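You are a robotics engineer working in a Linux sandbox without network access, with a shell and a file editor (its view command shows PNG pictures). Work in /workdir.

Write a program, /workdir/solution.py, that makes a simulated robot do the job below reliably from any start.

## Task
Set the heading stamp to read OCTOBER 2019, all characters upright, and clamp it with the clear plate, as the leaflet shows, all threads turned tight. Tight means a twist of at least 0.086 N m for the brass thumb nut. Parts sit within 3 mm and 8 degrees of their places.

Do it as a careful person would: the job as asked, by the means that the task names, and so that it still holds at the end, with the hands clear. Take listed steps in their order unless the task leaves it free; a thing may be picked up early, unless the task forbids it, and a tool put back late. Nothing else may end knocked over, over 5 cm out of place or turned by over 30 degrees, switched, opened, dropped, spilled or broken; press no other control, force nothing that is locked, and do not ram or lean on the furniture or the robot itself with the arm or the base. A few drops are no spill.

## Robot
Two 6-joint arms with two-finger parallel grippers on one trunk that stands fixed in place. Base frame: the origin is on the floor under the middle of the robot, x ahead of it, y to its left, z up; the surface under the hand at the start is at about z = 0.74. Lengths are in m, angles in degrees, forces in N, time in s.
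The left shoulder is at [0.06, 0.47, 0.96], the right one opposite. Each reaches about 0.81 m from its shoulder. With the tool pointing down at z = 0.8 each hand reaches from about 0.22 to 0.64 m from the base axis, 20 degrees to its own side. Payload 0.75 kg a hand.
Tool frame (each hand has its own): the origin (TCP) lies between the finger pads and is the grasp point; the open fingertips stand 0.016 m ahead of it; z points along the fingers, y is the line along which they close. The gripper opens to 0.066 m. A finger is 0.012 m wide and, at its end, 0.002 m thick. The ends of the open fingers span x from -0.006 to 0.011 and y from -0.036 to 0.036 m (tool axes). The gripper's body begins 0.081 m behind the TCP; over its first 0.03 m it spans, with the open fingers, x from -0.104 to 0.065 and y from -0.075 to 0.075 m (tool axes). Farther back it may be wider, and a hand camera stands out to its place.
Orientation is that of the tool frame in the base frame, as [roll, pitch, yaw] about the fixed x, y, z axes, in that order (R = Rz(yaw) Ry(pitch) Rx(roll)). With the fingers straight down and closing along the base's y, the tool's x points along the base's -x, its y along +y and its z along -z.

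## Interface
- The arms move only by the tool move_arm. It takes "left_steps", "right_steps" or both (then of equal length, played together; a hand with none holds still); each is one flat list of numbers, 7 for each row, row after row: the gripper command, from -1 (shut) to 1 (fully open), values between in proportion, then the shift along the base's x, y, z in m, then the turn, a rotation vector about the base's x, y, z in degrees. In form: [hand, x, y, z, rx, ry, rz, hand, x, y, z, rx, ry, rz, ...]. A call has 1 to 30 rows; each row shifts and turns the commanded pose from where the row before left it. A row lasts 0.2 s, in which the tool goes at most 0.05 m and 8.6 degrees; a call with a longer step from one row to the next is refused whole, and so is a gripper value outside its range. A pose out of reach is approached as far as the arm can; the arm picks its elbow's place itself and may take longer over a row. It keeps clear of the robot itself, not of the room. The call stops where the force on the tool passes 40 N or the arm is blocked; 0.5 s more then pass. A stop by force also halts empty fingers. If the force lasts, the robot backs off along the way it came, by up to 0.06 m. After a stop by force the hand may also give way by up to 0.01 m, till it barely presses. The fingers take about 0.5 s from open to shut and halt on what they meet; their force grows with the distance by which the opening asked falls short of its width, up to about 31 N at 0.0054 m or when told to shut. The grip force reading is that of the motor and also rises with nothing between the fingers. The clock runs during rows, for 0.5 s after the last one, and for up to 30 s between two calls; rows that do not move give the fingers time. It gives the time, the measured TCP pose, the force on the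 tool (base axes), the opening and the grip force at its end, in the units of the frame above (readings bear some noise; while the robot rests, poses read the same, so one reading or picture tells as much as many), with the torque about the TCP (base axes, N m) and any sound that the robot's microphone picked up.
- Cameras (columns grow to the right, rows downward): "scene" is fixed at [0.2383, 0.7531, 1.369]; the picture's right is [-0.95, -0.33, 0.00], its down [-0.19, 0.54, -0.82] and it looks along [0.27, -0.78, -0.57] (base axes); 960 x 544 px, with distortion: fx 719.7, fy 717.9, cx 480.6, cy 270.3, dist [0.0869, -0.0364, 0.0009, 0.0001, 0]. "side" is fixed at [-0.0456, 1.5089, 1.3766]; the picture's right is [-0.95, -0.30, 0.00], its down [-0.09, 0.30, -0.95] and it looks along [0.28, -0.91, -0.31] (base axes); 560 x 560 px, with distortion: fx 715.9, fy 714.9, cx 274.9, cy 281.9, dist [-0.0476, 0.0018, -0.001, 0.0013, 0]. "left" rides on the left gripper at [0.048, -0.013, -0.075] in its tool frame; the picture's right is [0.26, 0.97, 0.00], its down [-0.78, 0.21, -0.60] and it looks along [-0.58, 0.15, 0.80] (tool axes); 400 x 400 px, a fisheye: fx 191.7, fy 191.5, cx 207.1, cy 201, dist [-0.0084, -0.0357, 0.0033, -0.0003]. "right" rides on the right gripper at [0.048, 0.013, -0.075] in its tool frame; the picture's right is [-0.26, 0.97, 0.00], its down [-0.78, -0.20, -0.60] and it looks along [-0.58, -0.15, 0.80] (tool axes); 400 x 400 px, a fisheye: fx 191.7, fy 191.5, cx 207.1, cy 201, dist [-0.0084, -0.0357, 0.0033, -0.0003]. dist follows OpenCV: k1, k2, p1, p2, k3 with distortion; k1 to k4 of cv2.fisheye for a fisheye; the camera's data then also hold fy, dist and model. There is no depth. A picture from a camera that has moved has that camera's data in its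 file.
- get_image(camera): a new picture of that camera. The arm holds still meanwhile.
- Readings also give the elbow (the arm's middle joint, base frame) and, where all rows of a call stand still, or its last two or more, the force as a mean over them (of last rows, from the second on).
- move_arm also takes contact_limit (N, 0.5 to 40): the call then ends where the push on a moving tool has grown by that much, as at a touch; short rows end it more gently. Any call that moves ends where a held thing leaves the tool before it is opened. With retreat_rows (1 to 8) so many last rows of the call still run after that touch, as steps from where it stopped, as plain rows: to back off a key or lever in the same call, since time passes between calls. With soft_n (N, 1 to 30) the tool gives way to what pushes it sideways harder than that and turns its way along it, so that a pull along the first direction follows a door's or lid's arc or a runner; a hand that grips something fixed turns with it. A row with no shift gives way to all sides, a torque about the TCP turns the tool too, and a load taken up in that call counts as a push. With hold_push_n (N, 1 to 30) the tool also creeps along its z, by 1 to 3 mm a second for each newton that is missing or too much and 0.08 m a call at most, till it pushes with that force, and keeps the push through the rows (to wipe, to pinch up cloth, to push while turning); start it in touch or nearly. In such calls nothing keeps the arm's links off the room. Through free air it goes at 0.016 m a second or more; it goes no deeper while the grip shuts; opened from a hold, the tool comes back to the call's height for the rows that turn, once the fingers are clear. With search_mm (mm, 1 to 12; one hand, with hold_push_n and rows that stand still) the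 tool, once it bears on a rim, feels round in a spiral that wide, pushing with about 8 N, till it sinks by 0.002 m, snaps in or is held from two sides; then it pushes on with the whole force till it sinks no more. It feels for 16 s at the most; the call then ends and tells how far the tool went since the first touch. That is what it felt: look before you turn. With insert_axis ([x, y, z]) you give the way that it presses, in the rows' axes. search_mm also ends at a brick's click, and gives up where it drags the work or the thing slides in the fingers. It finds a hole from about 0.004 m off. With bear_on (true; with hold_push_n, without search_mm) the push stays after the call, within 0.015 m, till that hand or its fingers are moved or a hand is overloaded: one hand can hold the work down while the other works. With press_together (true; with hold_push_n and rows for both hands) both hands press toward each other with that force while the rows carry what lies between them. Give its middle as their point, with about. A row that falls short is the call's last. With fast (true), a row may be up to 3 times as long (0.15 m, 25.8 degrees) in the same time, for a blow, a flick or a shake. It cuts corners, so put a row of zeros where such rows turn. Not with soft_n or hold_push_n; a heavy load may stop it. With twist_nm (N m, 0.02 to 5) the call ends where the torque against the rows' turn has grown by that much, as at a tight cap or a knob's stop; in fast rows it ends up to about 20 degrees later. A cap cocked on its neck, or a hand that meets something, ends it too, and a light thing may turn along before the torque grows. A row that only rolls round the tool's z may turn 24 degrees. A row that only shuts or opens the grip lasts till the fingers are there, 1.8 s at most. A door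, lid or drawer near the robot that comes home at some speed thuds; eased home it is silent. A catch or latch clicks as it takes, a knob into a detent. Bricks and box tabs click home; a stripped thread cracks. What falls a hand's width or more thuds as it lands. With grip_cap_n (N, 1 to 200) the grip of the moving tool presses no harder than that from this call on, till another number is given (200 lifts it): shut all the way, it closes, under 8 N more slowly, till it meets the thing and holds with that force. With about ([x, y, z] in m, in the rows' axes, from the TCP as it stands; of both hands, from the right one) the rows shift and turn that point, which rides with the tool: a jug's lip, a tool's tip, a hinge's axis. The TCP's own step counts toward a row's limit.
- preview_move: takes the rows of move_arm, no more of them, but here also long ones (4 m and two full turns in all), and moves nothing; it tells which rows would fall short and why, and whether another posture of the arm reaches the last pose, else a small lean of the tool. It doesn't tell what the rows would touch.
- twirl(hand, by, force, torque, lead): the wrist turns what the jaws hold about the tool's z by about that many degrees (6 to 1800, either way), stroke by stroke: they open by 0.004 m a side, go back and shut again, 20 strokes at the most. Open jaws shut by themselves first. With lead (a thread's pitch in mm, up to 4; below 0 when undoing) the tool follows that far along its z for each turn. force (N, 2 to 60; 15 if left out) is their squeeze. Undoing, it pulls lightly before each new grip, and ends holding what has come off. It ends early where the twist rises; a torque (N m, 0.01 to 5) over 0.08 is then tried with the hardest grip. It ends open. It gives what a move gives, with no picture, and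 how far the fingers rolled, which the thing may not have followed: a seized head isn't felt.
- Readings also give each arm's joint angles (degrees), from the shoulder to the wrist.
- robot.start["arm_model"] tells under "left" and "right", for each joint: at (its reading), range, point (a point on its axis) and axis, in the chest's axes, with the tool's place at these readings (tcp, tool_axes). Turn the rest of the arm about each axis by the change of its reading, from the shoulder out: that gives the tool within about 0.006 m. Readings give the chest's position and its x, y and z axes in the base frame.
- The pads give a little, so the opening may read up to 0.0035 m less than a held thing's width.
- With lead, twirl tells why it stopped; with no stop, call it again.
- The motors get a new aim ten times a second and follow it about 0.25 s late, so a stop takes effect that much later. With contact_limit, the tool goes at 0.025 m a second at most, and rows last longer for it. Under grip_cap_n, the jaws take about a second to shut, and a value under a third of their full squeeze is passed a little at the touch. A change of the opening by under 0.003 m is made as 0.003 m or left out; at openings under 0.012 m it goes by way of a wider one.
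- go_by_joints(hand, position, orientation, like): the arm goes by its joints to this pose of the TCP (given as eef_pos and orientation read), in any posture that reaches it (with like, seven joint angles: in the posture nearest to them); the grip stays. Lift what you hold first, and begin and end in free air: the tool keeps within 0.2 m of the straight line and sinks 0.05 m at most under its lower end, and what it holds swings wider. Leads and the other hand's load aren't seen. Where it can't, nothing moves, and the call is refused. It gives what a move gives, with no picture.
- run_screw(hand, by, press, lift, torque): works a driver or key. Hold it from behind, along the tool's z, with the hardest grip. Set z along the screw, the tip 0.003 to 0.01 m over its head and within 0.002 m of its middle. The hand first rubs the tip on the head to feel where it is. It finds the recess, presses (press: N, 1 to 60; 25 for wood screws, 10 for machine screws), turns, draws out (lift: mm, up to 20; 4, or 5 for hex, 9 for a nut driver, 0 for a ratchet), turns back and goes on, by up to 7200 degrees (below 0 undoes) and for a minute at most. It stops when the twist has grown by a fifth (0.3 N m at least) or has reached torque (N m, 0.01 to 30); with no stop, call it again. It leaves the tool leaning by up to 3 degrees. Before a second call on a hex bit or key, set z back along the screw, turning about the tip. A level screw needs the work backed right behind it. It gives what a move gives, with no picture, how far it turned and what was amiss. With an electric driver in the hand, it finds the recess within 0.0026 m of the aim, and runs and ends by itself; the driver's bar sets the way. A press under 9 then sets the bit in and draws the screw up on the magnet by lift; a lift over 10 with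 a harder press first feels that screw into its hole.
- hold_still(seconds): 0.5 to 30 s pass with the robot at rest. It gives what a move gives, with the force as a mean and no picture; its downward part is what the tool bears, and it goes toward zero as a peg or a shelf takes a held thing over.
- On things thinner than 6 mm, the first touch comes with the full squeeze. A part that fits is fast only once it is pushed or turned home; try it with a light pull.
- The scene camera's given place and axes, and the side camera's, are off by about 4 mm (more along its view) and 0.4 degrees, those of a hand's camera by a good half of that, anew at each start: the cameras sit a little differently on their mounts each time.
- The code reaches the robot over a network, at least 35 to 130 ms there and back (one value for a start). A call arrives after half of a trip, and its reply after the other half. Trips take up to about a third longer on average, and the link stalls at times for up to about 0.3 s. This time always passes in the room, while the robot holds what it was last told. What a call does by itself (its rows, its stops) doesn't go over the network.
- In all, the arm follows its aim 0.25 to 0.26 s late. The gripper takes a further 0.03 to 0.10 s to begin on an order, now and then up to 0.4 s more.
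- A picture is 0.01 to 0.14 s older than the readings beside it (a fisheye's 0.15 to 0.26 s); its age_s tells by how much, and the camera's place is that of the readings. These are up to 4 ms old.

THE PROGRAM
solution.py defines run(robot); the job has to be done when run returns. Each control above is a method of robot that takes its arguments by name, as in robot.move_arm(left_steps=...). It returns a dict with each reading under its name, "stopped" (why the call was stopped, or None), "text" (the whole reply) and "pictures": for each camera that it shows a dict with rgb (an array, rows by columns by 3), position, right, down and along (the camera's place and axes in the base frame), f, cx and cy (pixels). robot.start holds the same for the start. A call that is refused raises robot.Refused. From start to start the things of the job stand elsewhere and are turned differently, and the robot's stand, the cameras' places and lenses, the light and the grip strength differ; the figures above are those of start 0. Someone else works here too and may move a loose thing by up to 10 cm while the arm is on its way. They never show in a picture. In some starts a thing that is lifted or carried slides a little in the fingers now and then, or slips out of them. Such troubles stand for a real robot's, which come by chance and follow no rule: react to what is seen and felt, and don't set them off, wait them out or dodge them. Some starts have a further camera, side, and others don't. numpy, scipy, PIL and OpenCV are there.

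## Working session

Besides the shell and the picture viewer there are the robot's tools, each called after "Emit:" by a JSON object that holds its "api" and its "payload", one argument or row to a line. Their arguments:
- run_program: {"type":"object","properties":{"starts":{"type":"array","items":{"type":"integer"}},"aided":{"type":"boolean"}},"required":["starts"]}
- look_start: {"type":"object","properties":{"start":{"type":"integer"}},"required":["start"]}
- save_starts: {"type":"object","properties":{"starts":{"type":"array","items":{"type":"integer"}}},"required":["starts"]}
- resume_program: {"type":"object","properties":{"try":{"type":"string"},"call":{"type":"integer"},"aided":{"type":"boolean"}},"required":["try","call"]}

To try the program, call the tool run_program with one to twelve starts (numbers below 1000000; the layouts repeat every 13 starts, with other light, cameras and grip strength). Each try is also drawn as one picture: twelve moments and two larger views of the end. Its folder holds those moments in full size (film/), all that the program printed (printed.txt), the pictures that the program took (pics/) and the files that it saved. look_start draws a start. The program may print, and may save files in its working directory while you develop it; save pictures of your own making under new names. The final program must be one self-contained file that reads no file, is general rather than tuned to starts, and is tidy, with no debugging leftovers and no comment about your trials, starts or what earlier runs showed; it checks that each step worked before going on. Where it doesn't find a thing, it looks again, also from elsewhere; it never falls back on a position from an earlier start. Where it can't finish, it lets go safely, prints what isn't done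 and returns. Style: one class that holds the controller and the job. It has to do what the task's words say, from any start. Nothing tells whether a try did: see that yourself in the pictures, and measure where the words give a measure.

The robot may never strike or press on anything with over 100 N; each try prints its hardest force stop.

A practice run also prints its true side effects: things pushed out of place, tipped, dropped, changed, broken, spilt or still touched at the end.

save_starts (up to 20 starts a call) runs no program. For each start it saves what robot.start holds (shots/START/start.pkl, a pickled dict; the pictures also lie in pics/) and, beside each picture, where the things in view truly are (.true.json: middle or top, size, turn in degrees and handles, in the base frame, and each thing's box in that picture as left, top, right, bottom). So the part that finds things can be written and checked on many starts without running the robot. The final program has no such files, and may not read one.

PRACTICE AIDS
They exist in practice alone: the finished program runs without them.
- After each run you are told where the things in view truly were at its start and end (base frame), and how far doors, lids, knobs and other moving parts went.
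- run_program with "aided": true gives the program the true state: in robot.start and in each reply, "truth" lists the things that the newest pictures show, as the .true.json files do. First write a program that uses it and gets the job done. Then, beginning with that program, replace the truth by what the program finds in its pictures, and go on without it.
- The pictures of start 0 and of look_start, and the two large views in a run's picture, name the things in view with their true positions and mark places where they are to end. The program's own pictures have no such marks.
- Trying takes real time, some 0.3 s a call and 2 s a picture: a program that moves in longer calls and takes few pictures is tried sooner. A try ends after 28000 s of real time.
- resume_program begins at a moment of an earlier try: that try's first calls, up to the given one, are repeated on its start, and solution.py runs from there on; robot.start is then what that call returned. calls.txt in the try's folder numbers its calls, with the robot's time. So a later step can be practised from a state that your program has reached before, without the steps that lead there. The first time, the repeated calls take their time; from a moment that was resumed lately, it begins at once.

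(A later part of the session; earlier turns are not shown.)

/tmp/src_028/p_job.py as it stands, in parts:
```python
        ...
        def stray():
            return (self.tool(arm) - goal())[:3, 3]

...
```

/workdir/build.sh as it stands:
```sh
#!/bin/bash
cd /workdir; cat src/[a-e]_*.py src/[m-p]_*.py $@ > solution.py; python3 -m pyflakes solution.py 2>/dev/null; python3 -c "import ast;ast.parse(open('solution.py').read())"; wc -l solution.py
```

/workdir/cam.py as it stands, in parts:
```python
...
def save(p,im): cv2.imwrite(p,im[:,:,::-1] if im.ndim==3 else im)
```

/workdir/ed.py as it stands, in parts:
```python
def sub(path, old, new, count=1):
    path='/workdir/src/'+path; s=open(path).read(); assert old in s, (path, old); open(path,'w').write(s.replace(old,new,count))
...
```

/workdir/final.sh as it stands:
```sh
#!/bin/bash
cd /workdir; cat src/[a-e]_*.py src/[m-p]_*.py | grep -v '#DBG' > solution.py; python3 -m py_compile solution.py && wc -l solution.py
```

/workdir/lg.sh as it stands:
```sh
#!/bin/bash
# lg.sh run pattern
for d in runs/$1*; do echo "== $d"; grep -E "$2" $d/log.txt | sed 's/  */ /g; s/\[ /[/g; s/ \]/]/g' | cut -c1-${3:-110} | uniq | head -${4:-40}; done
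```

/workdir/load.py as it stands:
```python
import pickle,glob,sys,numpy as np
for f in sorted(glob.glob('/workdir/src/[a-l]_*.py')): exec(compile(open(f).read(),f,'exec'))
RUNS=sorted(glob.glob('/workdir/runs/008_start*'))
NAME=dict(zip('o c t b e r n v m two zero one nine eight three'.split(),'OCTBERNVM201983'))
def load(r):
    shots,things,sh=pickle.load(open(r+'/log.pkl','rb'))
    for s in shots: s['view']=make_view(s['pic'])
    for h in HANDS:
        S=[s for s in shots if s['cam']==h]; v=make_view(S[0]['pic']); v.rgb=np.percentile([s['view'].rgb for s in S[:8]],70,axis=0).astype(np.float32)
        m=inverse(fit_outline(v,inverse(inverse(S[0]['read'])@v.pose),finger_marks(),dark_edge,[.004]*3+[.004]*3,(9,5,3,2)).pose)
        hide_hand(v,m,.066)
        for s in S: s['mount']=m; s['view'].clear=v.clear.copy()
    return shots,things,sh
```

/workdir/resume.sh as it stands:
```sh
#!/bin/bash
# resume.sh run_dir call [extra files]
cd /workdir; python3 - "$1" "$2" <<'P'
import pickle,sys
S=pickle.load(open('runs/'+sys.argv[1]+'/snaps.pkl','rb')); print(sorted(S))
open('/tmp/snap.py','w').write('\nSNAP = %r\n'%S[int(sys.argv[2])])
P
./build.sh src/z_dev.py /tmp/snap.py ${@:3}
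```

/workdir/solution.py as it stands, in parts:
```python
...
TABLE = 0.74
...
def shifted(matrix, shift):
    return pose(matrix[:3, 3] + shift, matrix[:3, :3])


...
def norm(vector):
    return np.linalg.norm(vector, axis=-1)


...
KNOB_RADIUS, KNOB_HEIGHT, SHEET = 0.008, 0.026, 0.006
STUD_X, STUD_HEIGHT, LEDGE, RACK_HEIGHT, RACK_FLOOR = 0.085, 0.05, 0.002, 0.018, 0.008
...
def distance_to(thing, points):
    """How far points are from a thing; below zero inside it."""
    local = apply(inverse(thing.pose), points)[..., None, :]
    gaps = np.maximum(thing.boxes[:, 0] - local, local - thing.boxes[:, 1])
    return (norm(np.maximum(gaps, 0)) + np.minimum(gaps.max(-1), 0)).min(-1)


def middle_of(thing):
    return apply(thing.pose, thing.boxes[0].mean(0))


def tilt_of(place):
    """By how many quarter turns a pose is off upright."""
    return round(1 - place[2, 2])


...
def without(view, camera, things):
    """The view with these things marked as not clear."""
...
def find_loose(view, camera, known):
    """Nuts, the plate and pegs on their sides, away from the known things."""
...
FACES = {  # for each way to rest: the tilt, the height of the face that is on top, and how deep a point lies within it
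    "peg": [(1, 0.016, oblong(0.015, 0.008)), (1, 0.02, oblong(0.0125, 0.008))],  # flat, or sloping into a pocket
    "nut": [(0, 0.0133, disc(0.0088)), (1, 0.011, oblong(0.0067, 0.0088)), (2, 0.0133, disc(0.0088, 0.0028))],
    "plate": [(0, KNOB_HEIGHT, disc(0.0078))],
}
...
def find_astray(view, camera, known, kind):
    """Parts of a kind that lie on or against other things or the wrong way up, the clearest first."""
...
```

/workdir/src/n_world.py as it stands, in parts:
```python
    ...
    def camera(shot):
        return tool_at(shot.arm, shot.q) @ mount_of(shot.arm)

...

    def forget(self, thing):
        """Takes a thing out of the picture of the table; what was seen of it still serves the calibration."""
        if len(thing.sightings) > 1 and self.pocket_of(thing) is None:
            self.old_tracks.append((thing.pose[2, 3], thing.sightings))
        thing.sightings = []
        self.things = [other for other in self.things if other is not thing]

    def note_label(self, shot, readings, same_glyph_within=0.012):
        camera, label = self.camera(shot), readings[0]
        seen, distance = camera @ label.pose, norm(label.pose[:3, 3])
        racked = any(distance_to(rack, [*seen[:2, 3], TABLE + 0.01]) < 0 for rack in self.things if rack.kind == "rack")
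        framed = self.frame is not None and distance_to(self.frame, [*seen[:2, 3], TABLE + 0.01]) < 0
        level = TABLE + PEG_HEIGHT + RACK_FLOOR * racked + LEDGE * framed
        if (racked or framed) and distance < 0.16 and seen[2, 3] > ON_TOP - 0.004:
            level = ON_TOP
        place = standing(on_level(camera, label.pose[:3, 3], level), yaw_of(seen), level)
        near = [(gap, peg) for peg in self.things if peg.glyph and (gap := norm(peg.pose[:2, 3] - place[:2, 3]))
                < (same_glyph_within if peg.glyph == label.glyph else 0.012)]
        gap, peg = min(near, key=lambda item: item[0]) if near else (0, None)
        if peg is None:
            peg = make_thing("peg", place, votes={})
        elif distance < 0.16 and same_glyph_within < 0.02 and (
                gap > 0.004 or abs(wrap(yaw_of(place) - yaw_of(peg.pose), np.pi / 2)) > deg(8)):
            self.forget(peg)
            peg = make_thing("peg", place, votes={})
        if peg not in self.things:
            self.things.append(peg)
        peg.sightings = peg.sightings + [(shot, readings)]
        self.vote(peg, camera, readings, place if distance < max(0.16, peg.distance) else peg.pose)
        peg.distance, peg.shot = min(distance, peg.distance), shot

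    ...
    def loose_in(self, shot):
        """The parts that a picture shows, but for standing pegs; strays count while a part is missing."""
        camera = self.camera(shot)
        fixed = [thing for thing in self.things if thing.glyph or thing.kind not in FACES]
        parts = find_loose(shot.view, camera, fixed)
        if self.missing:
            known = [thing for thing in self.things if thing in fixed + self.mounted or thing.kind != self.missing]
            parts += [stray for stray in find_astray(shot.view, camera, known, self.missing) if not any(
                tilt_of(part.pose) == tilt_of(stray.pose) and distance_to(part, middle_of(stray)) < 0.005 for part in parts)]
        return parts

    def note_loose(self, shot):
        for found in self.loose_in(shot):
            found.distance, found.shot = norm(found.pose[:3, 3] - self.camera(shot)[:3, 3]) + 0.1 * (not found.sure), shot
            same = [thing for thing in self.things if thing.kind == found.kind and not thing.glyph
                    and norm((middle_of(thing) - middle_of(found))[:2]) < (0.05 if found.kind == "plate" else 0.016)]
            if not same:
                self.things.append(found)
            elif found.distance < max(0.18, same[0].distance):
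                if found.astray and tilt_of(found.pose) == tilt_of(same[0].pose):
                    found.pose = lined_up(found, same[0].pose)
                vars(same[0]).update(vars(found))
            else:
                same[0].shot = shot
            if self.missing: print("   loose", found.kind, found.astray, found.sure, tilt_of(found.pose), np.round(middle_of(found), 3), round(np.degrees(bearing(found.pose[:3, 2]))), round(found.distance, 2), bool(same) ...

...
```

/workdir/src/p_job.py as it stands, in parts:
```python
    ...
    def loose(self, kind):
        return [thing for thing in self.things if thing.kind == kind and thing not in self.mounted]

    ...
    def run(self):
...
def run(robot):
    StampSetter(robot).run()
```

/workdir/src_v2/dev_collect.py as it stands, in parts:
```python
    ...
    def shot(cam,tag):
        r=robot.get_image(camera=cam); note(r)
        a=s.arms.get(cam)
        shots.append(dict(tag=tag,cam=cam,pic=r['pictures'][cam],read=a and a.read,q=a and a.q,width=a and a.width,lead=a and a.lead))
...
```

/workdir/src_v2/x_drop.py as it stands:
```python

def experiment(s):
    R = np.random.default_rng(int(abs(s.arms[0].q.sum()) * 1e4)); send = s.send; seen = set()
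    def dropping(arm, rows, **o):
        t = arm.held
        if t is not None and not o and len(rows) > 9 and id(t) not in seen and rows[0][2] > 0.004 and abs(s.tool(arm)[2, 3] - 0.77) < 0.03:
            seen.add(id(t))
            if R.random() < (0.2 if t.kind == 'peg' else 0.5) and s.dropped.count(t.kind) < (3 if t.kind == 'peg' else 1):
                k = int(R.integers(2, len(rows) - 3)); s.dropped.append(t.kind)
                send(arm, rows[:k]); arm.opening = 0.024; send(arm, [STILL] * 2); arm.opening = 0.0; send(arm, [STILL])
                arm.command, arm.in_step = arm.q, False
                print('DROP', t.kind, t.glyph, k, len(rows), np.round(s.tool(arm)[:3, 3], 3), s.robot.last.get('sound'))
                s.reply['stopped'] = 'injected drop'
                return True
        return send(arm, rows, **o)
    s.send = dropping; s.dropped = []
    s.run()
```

```bash
cd /workdir; cat src/p_job.py src/z_dev.py src/x_drop.py; cat show.py
```

```text
    # ------------------------------------------------------------ the plate

    def loose(self, kind):
        return [thing for thing in self.things if thing.kind == kind and thing not in self.mounted]

    def pick(self, kind, left, near):
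        """The next part of a kind, once all that are left to be mounted have been found."""
        if len(self.loose(kind)) < left:
            self.look_for(kind, lambda: len(self.loose(kind)) >= left)
        return min(self.loose(kind), key=lambda thing: (not thing.astray, norm(thing.pose[:2, 3] - near[:2])))

    def plate_pose(self, height=LEDGE + PEG_HEIGHT, turn=0.0):
        return self.frame.pose @ pose([0, 0, height + KNOB_HEIGHT], about(2, turn))

    def sight(self, shot, kind, place, within):
        """Where a picture shows the plate's knob or a nut near this place, or None."""
        fit = fit_round(shot.view, self.camera(shot), kind, place)
        print("   sits", kind, np.round((inverse(place) @ fit.pose)[:2, 3] * 1e3, 1), round(fit.score, 2), round(fit.shown, 2))  #DBG
        good = fit.score > (0.45 if kind == "nut" else 0.2) and norm(fit.pose[:2, 3] - place[:2, 3]) < within
        return fit.pose if good else None

    def set_plate(self):
        plate = self.pick("plate", 1, self.frame.pose[:3, 3])
        arm = self.fetch(plate, [self.plate_pose(turn=turn) for turn in (0, np.pi)])
        if arm is None:
            return
        turn = min((0, np.pi), key=lambda turn: self.strain(arm, self.plate_pose(turn=turn) @ arm.grip))

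        def holes():
            place = inverse(self.frame.pose) @ self.tool(arm) @ inverse(arm.grip)
            return apply(place, [(x, 0, -KNOB_HEIGHT) for x in (-STUD_X, STUD_X)])

        for twist in deg([0, 0.8, -0.8]):
            def goal(height):
                return self.plate_pose(height, turn + twist) @ arm.grip

            self.hover_over_frame(arm, lambda: goal(STUD_HEIGHT + 0.01))
            self.glide(arm, goal(STUD_HEIGHT + 0.006), goal(STUD_HEIGHT - 0.009), back=raised)
            print("   plate peck", round(np.degrees(lean_of(self.tool(arm)))), np.round(holes() * 1e3, 1).tolist(), self.reply[arm.name + "_wrist_force"])  #DBG
            if holes()[:, 2].max() > STUD_HEIGHT - 0.0055:
                self.feel_down(arm, 5, 2.5)
                print("   plate search", np.round(holes() * 1e3, 1).tolist(), (self.reply["stopped"] or "")[30:])  #DBG
            else:
                self.move(arm, raised(self.tool(arm), -0.008), stride=0.004)
                print("   plate seat", np.round(holes() * 1e3, 1).tolist())  #DBG
            if holes()[:, 2].max() < STUD_HEIGHT - 0.008:
                self.release(arm, self.plate_pose(turn=turn))
                return self.check_plate(arm, plate)
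        raise Setback("the plate won't go onto the studs")

    def check_plate(self, arm, plate):
        """Makes sure that the plate's knob is over the frame's middle, if need be from several sides."""
        for turns in (None, ANY_SIDE, (1.6, 2.6), (-1.6, -2.6)):
            shot = self.shoot_at(arm, plate.pose[:3, 3], 0.14, turns) if turns else self.shoot(arm)
            if shot and (self.check_frame(shot) or not turns) and self.sight(shot, "plate", plate.pose, 0.003) is not None:
                return self.mounted.append(plate)
        self.forget(plate)
        self.lost_at = plate.pose[:3, 3]
        raise Setback("the plate isn't on the studs")

    # ------------------------------------------------------------ bringing the frame within reach

    def stud(self, k, frame=None):
        return (self.frame.pose if frame is None else frame) @ pose([STUD_X * (2 * k - 1), 0, STUD_HEIGHT])

    def stretch(self, frame, studs=(0, 1)):
        """How far the farthest of these studs is from its nearest shoulder."""
        shoulders = np.array([arm.shoulder + arm.model[6:9] for arm in self.arms])
        return max(norm((self.stud(k, frame)[:3, 3] - shoulders)[:, :2]).min() for k in studs)

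    def dragged(self, k, heading, studs, reach, but):
        """The frame's poses as stud k is drawn along a heading till the studs are in reach; None if it meets something."""
        poses, lever = [self.frame.pose], STUD_X * (2 * k - 1)
        least = min(0.012, self.clearance(poses, FRAME_BODY, but) - 0.001)
        while self.stretch(poses[-1], studs) > reach:
            step = 0.004 * about(2, heading - yaw_of(poses[-1]))[:, 0]
            turn = step[1] * lever / (lever ** 2 + 0.055 ** 2)
            poses.append(poses[-1] @ pose(step - [0, turn * lever, 0], about(2, turn)))
            if len(poses) > 40 or self.clearance(poses[-1:], FRAME_BODY, but) < least:
                return None
        return poses

    def handle(self, k):
        """Where a stud or the nut on it is gripped, and its width there."""
        nut = self.nut_on(k)
        return (raised(nut.pose, -0.005)[:3, 3], 2 * NUT_RADIUS) if nut else (raised(self.stud(k), -0.001)[:3, 3], 0.006)

    def slide_frame(self):
        """Draws the frame along the table by a stud, since a nut can only be turned from straight above."""
        ways, riders = [], self.riders()
        parts = [part for part in self.loose_parts() if part not in riders]
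        far = max((0, 1), key=lambda k: self.stretch(self.frame.pose, [k]))
        aims = [(k, (0, 1), EASY_REACH - 0.012, 0) for k in (0, 1)]
        aims.append((far, [far], self.stretch(self.frame.pose) - 0.045, 1))
        for (k, studs, reach, more_pulls), heading in itertools.product(aims, deg(np.arange(90, 271, 15))):
            poses, (start, width) = self.dragged(k, heading, studs, reach, riders + parts + [self.frame]), self.handle(k)
            if poses is None:
                continue
            gaps = [[distance_to(part, apply(place, FRAME_BODY)).min() for place in poses] for part in parts]
            struck = [part for part, gap in zip(parts, gaps) if min(gap) < min(0.012, gap[0] - 0.001)]
            hand, ends = hand_points(width + 0.012), (start, apply(poses[-1] @ inverse(poses[0]), start))
            for arm, lean in itertools.product(self.arms, deg(np.arange(0, 36, 5))):
                tools = [grip_at(end, bearing(start - arm.shoulder), lean) for end in ends]
                cost = max(self.strain(arm, tool) for tool in tools) + 0.05 * len(poses) + more_pulls + 2 * len(struck)
                if cost < np.inf and self.clearance(tools, hand, [self.frame] + self.mounted) > 0.001:
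                    ways.append((cost, struck, arm, k, poses, tools))
        if not ways:
            raise Setback("there is no room to draw the frame nearer")
        _, struck, arm, k, poses, tools = min(ways, key=lambda way: way[0])
        if struck:
            self.move_aside(struck, *poses)
        else:
            self.draw_frame(arm, k, poses, tools)

    def draw_frame(self, arm, k, poses, tools):
        grip, shift, width = inverse(self.frame.pose) @ tools[0], (tools[1] - tools[0])[:3, 3], self.handle(k)[1]
        arm.opening = width + 0.016
        self.hover_over_frame(arm, lambda: drawn_back(self.frame.pose @ grip, 0.03))
        self.descend(arm, self.frame.pose @ grip)
        self.set_opening(arm, 0.0)
        start = self.tool(arm)
        print("   slide", arm.name, k, np.round(shift, 3), round(np.degrees(lean_of(start))), arm.width, round(self.stretch(self.frame.pose), 3))  #DBG
        if abs(arm.width - width + 0.001) < 0.003:
            with contextlib.suppress(Setback):
                self.move(arm, shifted(start, shift + 0.004 * unit(shift)), stride=0.004)
            print("   slid", np.round((self.tool(arm) - start)[:3, 3], 3), self.reply[arm.name + "_wrist_force"], arm.width, self.reply["stopped"])  #DBG
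            share = np.clip((self.tool(arm) - start)[:3, 3] @ shift / (shift @ shift), 0, 1)
            self.put_frame(poses[round(share * (len(poses) - 1))])
        with contextlib.suppress(Setback):
            self.let_go(arm, width + 0.018)
        self.view_frame(arm)

    # ------------------------------------------------------------ the nuts

    def nut_on(self, k):
        return next((nut for nut in self.mounted if nut.kind == "nut" and nut.stud == k), None)

    def nut_pose(self, k, depth):
        """Where a nut is when its foot lies so deep under the top of a stud."""
        return raised(self.stud(k), NUT_HEIGHT - depth)

    def wound_back(self, arm, place, grip):
        """The tool's pose for holding a nut at a place, with the wrist wound back for a stroke."""
        return place @ pose([0, 0, 0], about(2, self.joints_for(arm, place @ grip)[5] + STROKE / 2)) @ grip

    def stroke(self, arm, tool, angle, twist):
        """Turns the hand from a pose about the nut in its fingers; tells whether the nut's twist has stopped it."""
        turns = np.linspace(0, angle, int(abs(angle) / deg(8)) + 2)[1:]
        path = [self.joints_for(arm, tool @ pose(PAD, about(2, turn)) @ pose(-PAD)) for turn in turns]
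        with contextlib.suppress(Setback):
            self.follow(arm, path, twist_nm=twist)
        return "torque" in (self.reply["stopped"] or "")

    def start_nut(self, k):
        """Sets a nut on a stud and gives it its first turn."""
        nut = self.pick("nut", sum(not self.nut_on(j) for j in (0, 1)), self.stud(k)[:3, 3])
        arm = self.fetch(nut, [self.nut_pose(k, 0) @ pose([0, 0, 0], about(2, turn)) for turn in deg(np.arange(0, 360, 60))])
        if arm is None:
            return

        def goal(depth):
            return self.wound_back(arm, self.nut_pose(k, depth), arm.grip)

        def foot():
            return apply(inverse(self.stud(k)) @ self.tool(arm) @ inverse(arm.grip), -NUT_HEIGHT * UP)

        for _ in range(3):
            self.hover_over_frame(arm, lambda: goal(-0.01))
            self.glide(arm, goal(-0.006), goal(LEAD_IN + 0.001), back=raised)
            print("   nut peck", np.round(foot() * 1e3, 1), self.reply[arm.name + "_wrist_force"])  #DBG
            self.stroke(arm, goal(LEAD_IN), STROKE, TIGHT)
            print("   nut roll", np.round(foot() * 1e3, 1), self.reply[arm.name + "_wrist_force"], self.reply["stopped"])  #DBG
            turned = arm.q[5] + STROKE / 2
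            if arm.width < 0.004 or not self.reply["stopped"] and foot()[2] < -0.002 and norm(foot()[:2]) < 0.006:
                nut.stud, nut.turned, nut.seated, nut.stops, arm.held = k, turned, False, 0, None
                nut.pose = self.nut_pose(k, LEAD_IN)
                self.things.append(nut)
                self.mounted.append(nut)
                self.let_go(arm, 0.032)
                return
            self.stroke(arm, self.tool(arm), -turned - deg(10), TIGHT)
        raise Setback("the nut won't go onto its stud")

    def grip_nut(self, arm, nut):
        """Finds a nut on its stud and grips it with the wrist wound back."""
        depth, grip = min(LEAD_IN + THREAD * nut.turned / (2 * np.pi), SEAT), final_grips("nut")[0]
        for _ in range(2):
            nut.pose, arm.opening = self.nut_pose(nut.stud, depth), 0.032
            self.hover(arm, raised(self.wound_back(arm, nut.pose, grip), 0.025), raised)
            seen = self.sight(self.shoot(arm), "nut", nut.pose, 0.006)
            if seen is not None:
                self.put_frame(shifted(self.frame.pose, (seen - nut.pose)[:3, 3]))
                self.descend(arm, self.wound_back(arm, seen, grip))
                self.set_opening(arm, 0.0)
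                if 0.015 < arm.width < 0.021:
                    return
                self.let_go(arm, 0.032)
                raise Setback("the fingers have missed the nut")
            self.view_frame(arm)
            if not self.frame_in_reach():
                raise Setback("the frame has moved out of reach")
        self.mounted.remove(nut)
        self.forget(nut)
        self.lost_at = nut.pose[:3, 3]
        raise Setback("the nut isn't on its stud")

    def turn_nut(self, nut, angle, twist):
        """One stroke on a nut on its stud; tells whether it has ended at that twist."""
        arm = self.nearest_arm(nut.pose[:3, 3])
        self.grip_nut(arm, nut)
        start = arm.q[5]
        stopped = self.stroke(arm, self.tool(arm), angle, twist)
        nut.turned += arm.q[5] - start
        print("   stroke", nut.stud, twist, round(np.degrees(nut.turned)), round(np.degrees(arm.q[5] - start)), stopped, arm.width, np.round((apply(self.tool(arm), PAD) - nut.pose[:3, 3]) * 1e3, 1), [t["yaw"] for t in self.reply.get("truth", []) if "nut" in t["name"]], self.reply.get("sound") or "")  #DBG
        self.let_go(arm, 0.032)
        return stopped

    def run_down(self, nut, most=np.inf):
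        nut.seated = self.turn_nut(nut, min(STROKE, most - nut.turned), SEATED) and nut.turned > RUN_DOWN - 3 * np.pi

    def tighten(self, nut):
        """Counts a stop at the full twist; a second one has to come at once.

        Strokes are short here: fingers that slip on a tight nut roll off it and drag the frame.
        """
        before = nut.turned
        if self.turn_nut(nut, SHORT_STROKE, TIGHT) and (not nut.stops or nut.turned - before < deg(22)):
            nut.stops += 1

    # ------------------------------------------------------------ the job

    def pocket_done(self, k):
        return any(self.pocket_of(peg) == k and self.is_set(peg) for peg in self.things)

    def frame_in_reach(self):
        return self.stretch(self.frame.pose) < EASY_REACH + 0.005 * (len(self.mounted) > 1)

    def steps(self):
        """The job in its order: each step's name, whether it is done, what brings it on, and how often that is tried."""
        partial = functools.partial
        yield "looking over the table", self.things, self.survey, 3
        yield "finding the frame", self.frame, self.look_for_frame, 2
        if not self.mounted:
            name = "drawing the empty frame nearer"
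            put_off = self.tries[name] > 6 or any(map(self.is_set, self.things))
            yield name, self.frame_in_reach() or put_off, self.slide_frame, 7
            for k, glyph in enumerate(WORDS):
                yield f"setting peg {k + 1}, {glyph}", self.pocket_done(k), partial(self.set_peg, k), 18
            yield "reading the words", self.proofread, self.read_words, 4
            yield "laying the plate on", False, self.set_plate, 12
        yield "drawing the frame nearer", self.frame_in_reach(), self.slide_frame, 9
        for k in (0, 1):
            yield f"starting nut {k + 1}", self.nut_on(k), partial(self.start_nut, k), 14
            nut = self.nut_on(k)
            down = nut.seated or nut.turned > RUN_DOWN - deg(20)
            yield f"running nut {k + 1} down", down, partial(self.run_down, nut, RUN_DOWN), 18
        nuts = [self.nut_on(k) for k in (1, 0)]
        for nut in nuts:
            yield f"seating nut {nut.stud + 1}", nut.seated, partial(self.run_down, nut), 7
        for stops, nut in itertools.product((1, 2), nuts):
            name = f"tightening nut {nut.stud + 1}"
            yield name, nut.stops >= stops or self.tries[name] >= 5 * stops, partial(self.tighten, nut), 10
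        yield "feeling the full twist on both nuts", all(nut.stops for nut in nuts), None, 0

    def attempt(self, action):
        """Runs an action with empty hands; a setback only ends it."""
        try:
            for arm in self.arms:
                if arm.held:
                    self.empty_hand(arm)
            action()
        except (Setback, self.robot.Refused, ValueError, cv2.error) as setback:
            if isinstance(setback, (ValueError, cv2.error)): print(traceback.format_exc())  #DBG
            print("Setback:", setback)

    def withdraw(self):
        for arm in self.arms:
            arm.opening = FULL_OPENING
            self.park(arm)

    def run(self):
        while step := next((step for step in self.steps() if not step[1]), None):
            name, _, action, most = step
            if not self.tries[name]:
                self.missing = None
            self.tries[name] += 1
            if self.tries[name] > most:
                break
            if self.tries[name] == 1: print(name, self.reply["time_s"])  #DBG
            self.attempt(action)
        for _ in range(3):
            if not all(arm.parked for arm in self.arms):
                self.attempt(self.withdraw)
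        print(f"Not done: {step[0]}, and what follows it." if step else "Done.")


def run(robot):
    StampSetter(robot).run()


import pickle, traceback, builtins, base64, zlib, io
builtins.Thing = Thing; Thing.__module__ = 'builtins'
SNAP = None
class _P(pickle.Pickler):
    def persistent_id(self, o): return 1 if isinstance(o, np.ndarray) and o.size > 100000 else None
class _U(pickle.Unpickler):
    def persistent_load(self, i): return None
class _Counted:
    def __init__(s, r): s.r = r; s.n = 0; s.start = r.start; s.Refused = r.Refused
    def __getattr__(s, name):
        def g(*a, **k):
            s.n += 1; s.last = getattr(s.r, name)(*a, **k)
            odd = [l for l in s.last['text'].split('\n') if name != 'get_image' and l and not l.startswith(('left_', 'right_', 'chest', 'time_s', 'truth', 'left joints allow', 'right joints allow')) and 'sank and bears' not in l]
            if odd: print('   text', name, odd)
            if name == 'go_by_joints': print('   sync')
            return s.last
        return g
def run(robot):
    robot = _Counted(robot); log = []; snaps = {}
    if SNAP:
        s = StampSetter.__new__(StampSetter); robot.n, state = _U(io.BytesIO(zlib.decompress(base64.b64decode(SNAP)))).load()
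        s.proofread = True; s.tries = collections.Counter(); vars(s).update(state); s.robot = robot
        for t in s.mounted: t.stops = getattr(t, 'stops', 0); t.seated = getattr(t, 'seated', False)
    else:
        s = StampSetter(robot)
    shoot = s.shoot
    globals()['print'] = lambda *a: builtins.print('[%d]' % robot.n, *a, file=open('log.txt', 'a'))
    def logged(arm):
        shot = shoot(arm)
        log.append(dict(call=robot.n, hand=arm.name, q=arm.q, view=SimpleNamespace(**{**vars(shot.view), 'rgb': np.uint8(shot.view.rgb)}), truth=robot.last.get('truth'), width=arm.width, grip=arm.grip,
                        held=arm.held and arm.held.kind, glyph=arm.held and arm.held.glyph, tool=s.tool(arm), mount=arm.fingers and mount_of(arm),
                        things=[(t.kind, t.glyph, t.pose.copy(), t.boxes) for t in s.things]))
        return shot
    s.shoot = logged
    def snap():
        f = io.BytesIO(); _P(f).dump((robot.n, {k: v for k, v in vars(s).items() if k != 'robot' and not callable(v)} | {'reply': {k: v for k, v in s.reply.items() if k != 'pictures'}}))
        snaps[robot.n] = base64.b64encode(zlib.compress(f.getvalue())).decode()
    for name in ('slide_frame', 'set_peg', 'set_plate', 'start_nut', 'run_down', 'tighten'):
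        def wrapf(f):
            def g(*a):
                snap(); return f(*a)
            return g
        if hasattr(s, name): setattr(s, name, wrapf(getattr(s, name)))
    try:
        globals().get('experiment', StampSetter.run)(s)
    except Exception:
        print(traceback.format_exc())
    snap()
    pickle.dump(log, open('log.pkl', 'wb')); pickle.dump(snaps, open('snaps.pkl', 'wb'))

def experiment(s):
    R = np.random.default_rng(int(abs(s.arms[0].q.sum()) * 1e4) + 1); send = s.send; seen = set(); dropped = []
    def dropping(arm, rows, **o):
        t = arm.held
        if t is not None and not o and len(rows) > 7 and id(t) not in seen and rows[0][2] > 0.003 and s.tool(arm)[2, 3] < 0.79 and not t.astray:
            seen.add(id(t))
            if R.random() < {'peg': 0.35, 'nut': 0.7, 'plate': 0.5}[t.kind] and dropped.count(t.kind) < {'peg': 4, 'nut': 2, 'plate': 1}[t.kind]:
                path = s.tool(arm)[:3, 3] + np.cumsum(np.array(rows)[:, :3], 0)
                near = np.min([distance_to(f, path * [1, 1, 0] + UP * (TABLE + .005)) for f in s.things if f.kind in ('rack', 'frame')], 0) < 0.02
                p = (0.15 + near)[2:] * (1 + 3 * (norm(np.array(rows)[2:, :2]) > 0.004)); k = 2 + int(R.choice(len(p), p=p / p.sum())); dropped.append(t.kind)
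                use = (list(rows) + [STILL])[:k + 2][:30]
                steps = [[-1 if i < k - 1 else 2 * (arm.width + 0.007) / FULL_OPENING - 1, *r] for i, r in enumerate(use)]
                s.take_readings(s.robot.move_arm(**{arm.name + '_steps': [float(v) for r in steps for v in r]}))
                arm.command, arm.in_step, arm.parked = arm.q, False, False
                print('DROP', t.kind, t.glyph, k, len(rows), np.round(s.tool(arm)[:3, 3], 3), bool(near[k]))
                s.reply['stopped'] = 'injected drop'
                return True
        return send(arm, rows, **o)
    s.send = dropping
    s.run()
import sys,builtins,pickle
exec(open('load.py').read()); builtins.Thing=Thing
from plot import sheet
def draw(im,view,pts,col,z,off):
    for p in project(view,pts): cv2.circle(im,tuple(np.int32(((p+.5)*z-.5-off)*4)),3,col,-1,cv2.LINE_AA,2)
def edges(box):
    c=corners_of(box); return np.vstack([np.linspace(a,b,int(norm(a-b)/.002)+2) for a,b in itertools.combinations(c,2) if (a!=b).sum()==1])
def crop(e,z=3,win=(110,50,310,250),over=True):
    v=e['view']; im=cv2.resize(v.rgb,None,fx=z,fy=z,interpolation=cv2.INTER_CUBIC)[win[1]*z:win[3]*z,win[0]*z:win[2]*z].copy(); off=np.array(win[:2])*z
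    if over and e['mount'] is not None:
        cam=e['tool']@e['mount']
        for kind,g,P,boxes in e['things']:
            if kind=='frame':
                draw(im,v,apply(inverse(cam)@P,np.vstack([FRAME_RIM]+MOUTHS)[:,:3]),(255,0,0),z,off)
                draw(im,v,apply(inverse(cam)@P,[(x+.003*np.cos(a),.003*np.sin(a),STUD_HEIGHT) for x in(-STUD_X,STUD_X) for a in np.arange(8)*np.pi/4]),(255,0,255),z,off)
        if e['held']:
            for b in BODIES[e['held']]: draw(im,v,apply(inverse(e['mount'])@inverse(e['grip']),edges(np.array(b))),(0,0,255),z,off)
    cv2.putText(im,str(e['call']),(5,20),0,.6,(255,255,0),2); return im
if __name__=='__main__':
    L=pickle.load(open('runs/%s/log.pkl'%sys.argv[1],'rb')); calls=[int(c) for c in sys.argv[2].split(',')]
    z=int(sys.argv[3]) if len(sys.argv)>3 else 2; win=eval(sys.argv[4]) if len(sys.argv)>4 else (110,70,310,270); over=len(sys.argv)<6
    sheet([crop(e,z,win,over) for c in calls for e in L if e['call']==c],max(1,1300//(z*(win[2]-win[0]))),'a')
```

```bash
cd /workdir; ./final.sh; cp solution.py final_v2.py; python3 show.py 052_start8 482,486,548,569,633 1 "(0,0,400,400)" no; sed -n '/^\[470\]/,/^\[560\]/p' runs/052_start8/log.txt | grep -v text | cut -c1-150 | head -50; grep -n -E "^\[4[6-9]" runs/052_start8/log.txt | grep -v text | cut -c1-140 | head -50
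```

```text
2067 solution.py
199:[462]    frame [-0.5 -0.7] -0.17
200:[462]    frame [-0.6 -0.4] 0.34
201:[463]    peck 8 0 [0.5 0.2 9.4] [2.0, 1.5, 3.9]
203:[464]    search [1.2 0.9 2.3] 
204:[467]    frame [0.9 0.7] -0.26
205:[467] setting peg 10, 1 1244.7
206:[469]    sync
207:[475]    descended [-0.7  0.6 -0.2]
208:[476]    took right peg 1 width 0.0148 lean 0 room 0.03
209:[477] DROP peg 1 10 24 [ 0.55  -0.29   0.834] False
210:[477] Setback: the right arm has stopped: injected drop
211:[480]    sync
212:[482]    loose nut False True 0 [ 0.547 -0.36   0.747] 0 0.22 True
213:[482]    loose plate False True 0 [ 0.601 -0.324  0.753] 0 0.21 False
214:[482]    loose plate False True 0 [ 0.598 -0.248  0.753] 0 0.21 True
215:[482]    loose peg False False 1 [ 0.614 -0.322  0.748] -172 0.33 False
216:[484]    loose nut False True 0 [ 0.548 -0.36   0.747] 0 0.13 True
217:[484]    loose plate False True 0 [ 0.598 -0.247  0.753] 0 0.14 True
218:[484]    loose peg False False 1 [ 0.613 -0.322  0.748] -170 0.23 True
219:[486]    loose nut False True 0 [ 0.548 -0.36   0.747] 0 0.16 True
220:[486]    loose peg False True 1 [ 0.609 -0.323  0.748] 10 0.14 True
221:[486]    loose plate False True 0 [ 0.598 -0.247  0.753] 0 0.13 True
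222:[491]    loose plate False True 0 [ 0.598 -0.247  0.753] 0 0.12 True
223:[491]    loose peg False True 1 [ 0.609 -0.324  0.748] 10 0.14 True
224:[492]    descended [1.4 1.  1. ]
225:[493]    took right plate None width 0.0148 lean 0 room 0.006
226:[496]    set down [ 0.3  -0.32] [ 0.  -0.2  0.1]
```

View /workdir/view/a.png

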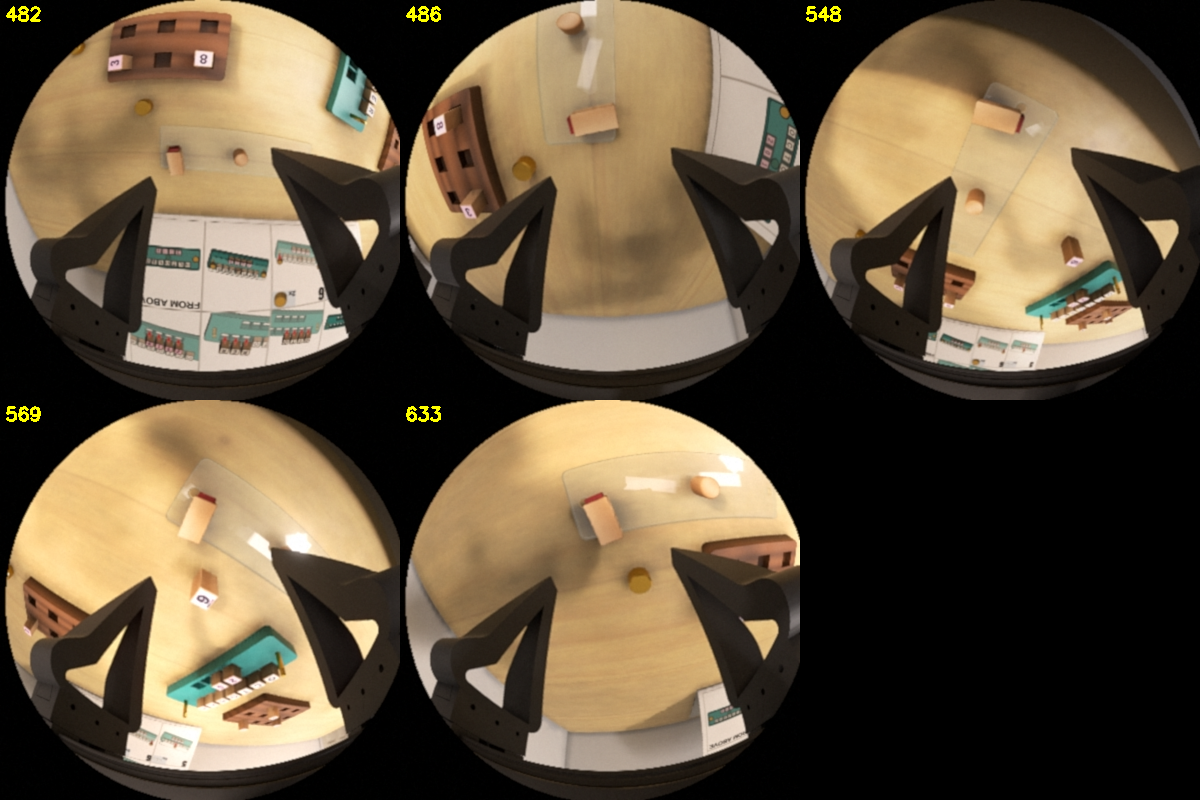

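```bash
cd /workdir; ls runs/052_start3 runs/052_start3/film; grep -v text runs/052_start3/log.txt | awk -F'[][]' '$2>=670 && $2<760' | cut -c1-140 | head -40; python3 - <<'P'
from PIL import Image
import glob
f=sorted(glob.glob('/workdir/runs/052_start3/film/*'))
print(f[-3:])
im=Image.open(f[-1]); print(im.size); im.save('/workdir/view/b.png')
P
```

```text
runs/052_start3:
calls.txt
film
film.png
log.pkl
log.txt
pics
printed.txt
snaps.pkl
solution.py

runs/052_start3/film:
00_0s.png
01_67s.png
02_153s.png
03_317s.png
04_620s.png
05_864s.png
06_1190s.png
07_1467s.png
08_2012s.png
09_2751s.png
10_3051s.png
11_3478s.png
[685]    frame [ 0.5 -2.4] -0.19
[687]    frame [-0.8  0.3] -0.02
[687]    loose nut True True 0 [ 0.464 -0.112  0.765] 0 0.21 True
[689]    frame [ 0. -1.] -0.26
[697]    sync
[699]    frame [ 0.7 -0.1] 0.06
[699]    loose nut True True 1 [ 0.459 -0.122  0.767] 142 0.24 True
[701]    frame [ 0.7 -0.3] -0.03
[701] Setback: a nut can't be found
[714]    sync
[722]    frame [-1.3  2.8] 0.27
[724]    frame [-0.1 -0.2] 0.06
[726]    loose nut True True 1 [ 0.452 -0.133  0.767] 172 0.24 True
[747]    frame [-0.1 -1.5] -0.06
[749]    frame [-0.1  0.7] 0.07
[751]    loose nut True True 1 [ 0.451 -0.107  0.767] 150 0.24 True
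[759]    frame [ 0.1 -1.3] -0.2
[759]    loose nut True True 0 [ 0.459 -0.121  0.765] 0 0.19 True
['/workdir/runs/052_start3/film/09_2751s.png', '/workdir/runs/052_start3/film/10_3051s.png', '/workdir/runs/052_start3/film/11_3478s.png']
(640, 400)
```

View /workdir/view/b.png

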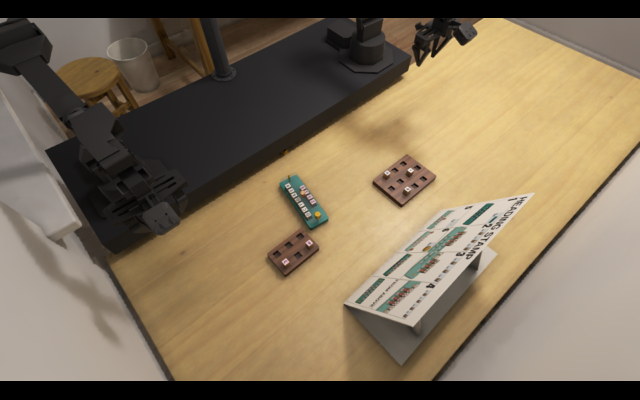

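View /workdir/start0/pics/000_scene.png

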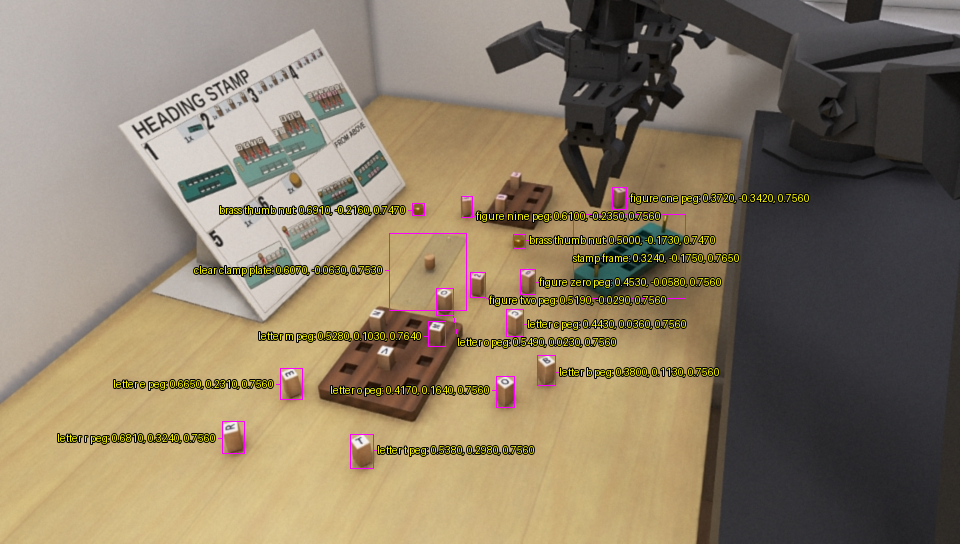

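```bash
cd /workdir; python3 - <<'P'
from ed import *
sub('n_world.py','''        fixed = [thing for thing in self.things if thing.glyph or thing.kind not in FACES]
        parts = find_loose(shot.view, camera, fixed)
        if self.missing:
            known = [thing for thing in self.things if thing in fixed + self.mounted or thing.kind != self.missing]
            parts += [stray for stray in find_astray(shot.view, camera, known, self.missing) if not any(
                tilt_of(part.pose) == tilt_of(stray.pose) and distance_to(part, middle_of(stray)) < 0.005 for part in parts)]
        return parts
''','''        fixed = [thing for thing in self.things if thing.glyph or thing.kind not in FACES or thing in self.mounted]
        parts = find_loose(shot.view, camera, fixed)
        if self.missing:
            known = [thing for thing in self.things if thing in fixed or thing.kind != self.missing]
            view = without(shot.view, camera, [thing for thing in self.mounted if thing.kind == "nut"])
            parts += [stray for stray in find_astray(view, camera, known, self.missing) if not any(
                tilt_of(part.pose) == tilt_of(stray.pose) and distance_to(part, middle_of(stray)) < 0.005 for part in parts)]
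        for part in parts:
            sight = camera[:3, 3] - middle_of(part)
            if middle_of(part)[2] < TABLE + 0.012 and self.fallen_on_plate(part.kind, middle_of(part)):
                part.pose = shifted(part.pose, sight * SHEET / sight[2])
        return parts

    def fallen_on_plate(self, kind, point):
        """Whether a missing part that shows at this point rests on the sheet of the loose plate."""
        return kind == self.missing != "plate" and any(
            distance_to(plate, [*point[:2], TABLE + SHEET / 2]) < 0 for plate in self.loose("plate"))
''')
sub('n_world.py','''            same = [thing for thing in self.things if thing.kind == found.kind and not thing.glyph
                    and norm(''','''            same = [thing for thing in self.loose(found.kind) if not thing.glyph
                    and norm(''')
sub('n_world.py','''RACK_FLOOR * racked + LEDGE * framed
''','''RACK_FLOOR * racked + LEDGE * framed + SHEET * self.fallen_on_plate("peg", seen[:3, 3])
''')
sub('p_job.py','''    def loose(self, kind):
        return [thing for thing in self.things if thing.kind == kind and thing not in self.mounted]

''','')
sub('n_world.py','''    def forget(self, thing):''','''    def loose(self, kind):
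        return [thing for thing in self.things if thing.kind == kind and thing not in self.mounted]

    def forget(self, thing):''')
P
./resume.sh 052_start8 467; grep -n "def experiment" -A3 solution.py; sed -n 465,482p runs/052_start8/calls.txt | cut -c1-100
```

```text
[62, 76, 90, 105, 119, 134, 148, 163, 177, 189, 194, 200, 217, 236, 250, 265, 278, 284, 301, 325, 339, 348, 357, 378, 385, 389, 406, 425, 433, 446, 454, 467, 478, 482, 498, 504, 546, 560, 567, 581, 587, 631, 638, 645, 652, 659, 666, 673, 690, 711]
2149 solution.py
465 1242.5 s move_arm
466 1244.7 s move_arm
467 1244.7 s get_image
468 1246.5 s move_arm
469 1247.3 s go_by_joints
470 1253.9 s move_arm
471 1260.5 s move_arm
472 1264.6 s move_arm
473 1267.2 s move_arm
474 1267.2 s get_image
475 1270.6 s move_arm
476 1271.5 s move_arm
477 1274.5 s move_arm
478 1275.5 s move_arm
479 1276.6 s move_arm
480 1277.4 s go_by_joints
481 1282.0 s move_arm
482 1282.0 s get_image
```

```bash
cd /workdir; cat > src/x_pegs.py <<'P'

def experiment(s):
    steps = s.steps
    s.steps = lambda: itertools.takewhile(lambda step: 'plate' not in step[0], steps())
    s.run()
P
./resume.sh 052_start8 478 src/x_pegs.py >/dev/null
```

```text
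(no output)
```

Emit:
{"api": "resume_program", "payload": {
  "try": "052_start8",
  "call": 478,
  "aided": true
}}

```text
start 8: the program ran to its end; ended at 1570 s after 92 calls; force stops 0; side effects: none; picture: runs/053_start8/film.png
truly, at the start (base frame, m): stamp frame middle [0.435, -0.097, 0.765], turned -8.0 degrees; letter o peg middle [0.473, 0.251, 0.756], turned -129.0 degrees; letter c peg middle [0.326, 0.133, 0.756], turned 6.0 degrees; letter t peg middle [0.513, 0.215, 0.756], turned 150.0 degrees; letter o peg middle [0.604, 0.13, 0.756], turned 35.0 degrees; letter b peg middle [0.426, 0.069, 0.756], turned -120.0 degrees; letter e peg middle [0.343, -0.009, 0.756], turned -155.0 degrees; letter r peg middle [0.653, -0.044, 0.756], turned -11.0 degrees; figure two peg middle [0.625, -0.284, 0.756], turned 86.0 degrees; figure zero peg middle [0.385, -0.341, 0.756], turned -146.0 degrees; figure one peg middle [0.642, -0.413, 0.756], turned -151.0 degrees; figure nine peg middle [0.491, -0.178, 0.756], turned -77.0 degrees; clear clamp plate middle [0.593, -0.153, 0.753], turned -90.0 degrees; brass thumb nut middle [0.458, -0.456, 0.747], turned -81.0 degrees; brass thumb nut middle [0.555, -0.356, 0.747], turned 171.0 degrees; figure eight peg middle [0.501, -0.293, 0.764], turned -90.0 degrees
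truly, at the end (base frame, m): stamp frame middle [0.435, -0.096, 0.765], turned -9.0 degrees; letter o peg middle [0.438, -0.078, 0.758], turned -9.0 degrees; letter c peg middle [0.398, -0.073, 0.758], turned -9.0 degrees; letter t peg middle [0.418, -0.075, 0.758], turned -9.0 degrees; letter o peg middle [0.377, -0.069, 0.758], turned -9.0 degrees; letter b peg middle [0.458, -0.081, 0.758], turned -9.0 degrees; letter e peg middle [0.479, -0.085, 0.758], turned -9.0 degrees; letter r peg middle [0.499, -0.088, 0.758], turned -8.0 degrees; figure two peg middle [0.402, -0.109, 0.758], turned -9.0 degrees; figure zero peg middle [0.423, -0.112, 0.758], turned -9.0 degrees; figure one peg middle [0.443, -0.116, 0.758], turned -9.0 degrees; figure nine peg middle [0.463, -0.119, 0.758], turned -9.0 degrees; clear clamp plate middle [0.606, -0.243, 0.753], turned -90.0 degrees; brass thumb nut middle [0.458, -0.456, 0.747], turned -81.0 degrees; brass thumb nut middle [0.555, -0.356, 0.747], turned 171.0 degrees; figure three peg middle [0.501, -0.377, 0.764], turned 180.0 degrees
```

```bash
cd /workdir; ./lg.sh 053 "Setback|took|set down|setting|Done|Not done|Traceback" 120 30; ./build.sh src/z_dev.py; grep -c "def experiment" solution.py
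```

```text
== runs/053_start8
[493] took right peg None width 0.0148 lean 0 room 0.004
[496] set down [0.403 -0.18] [-0.2 -0.3 0.8]
[510] took right peg None width 0.0148 lean 35 room 0.015
[514] set down [0.28 -0.12] [-0.1 0.6 2.9]
[532] took right peg 1 width 0.0148 lean 0 room 0.03
[540] setting peg 11, 9 1481.7
[551] Setback: the peg isn't where it was
[556] took right peg 9 width 0.0148 lean 0 room 0.03
[570] Done.
2147 solution.py
0
```

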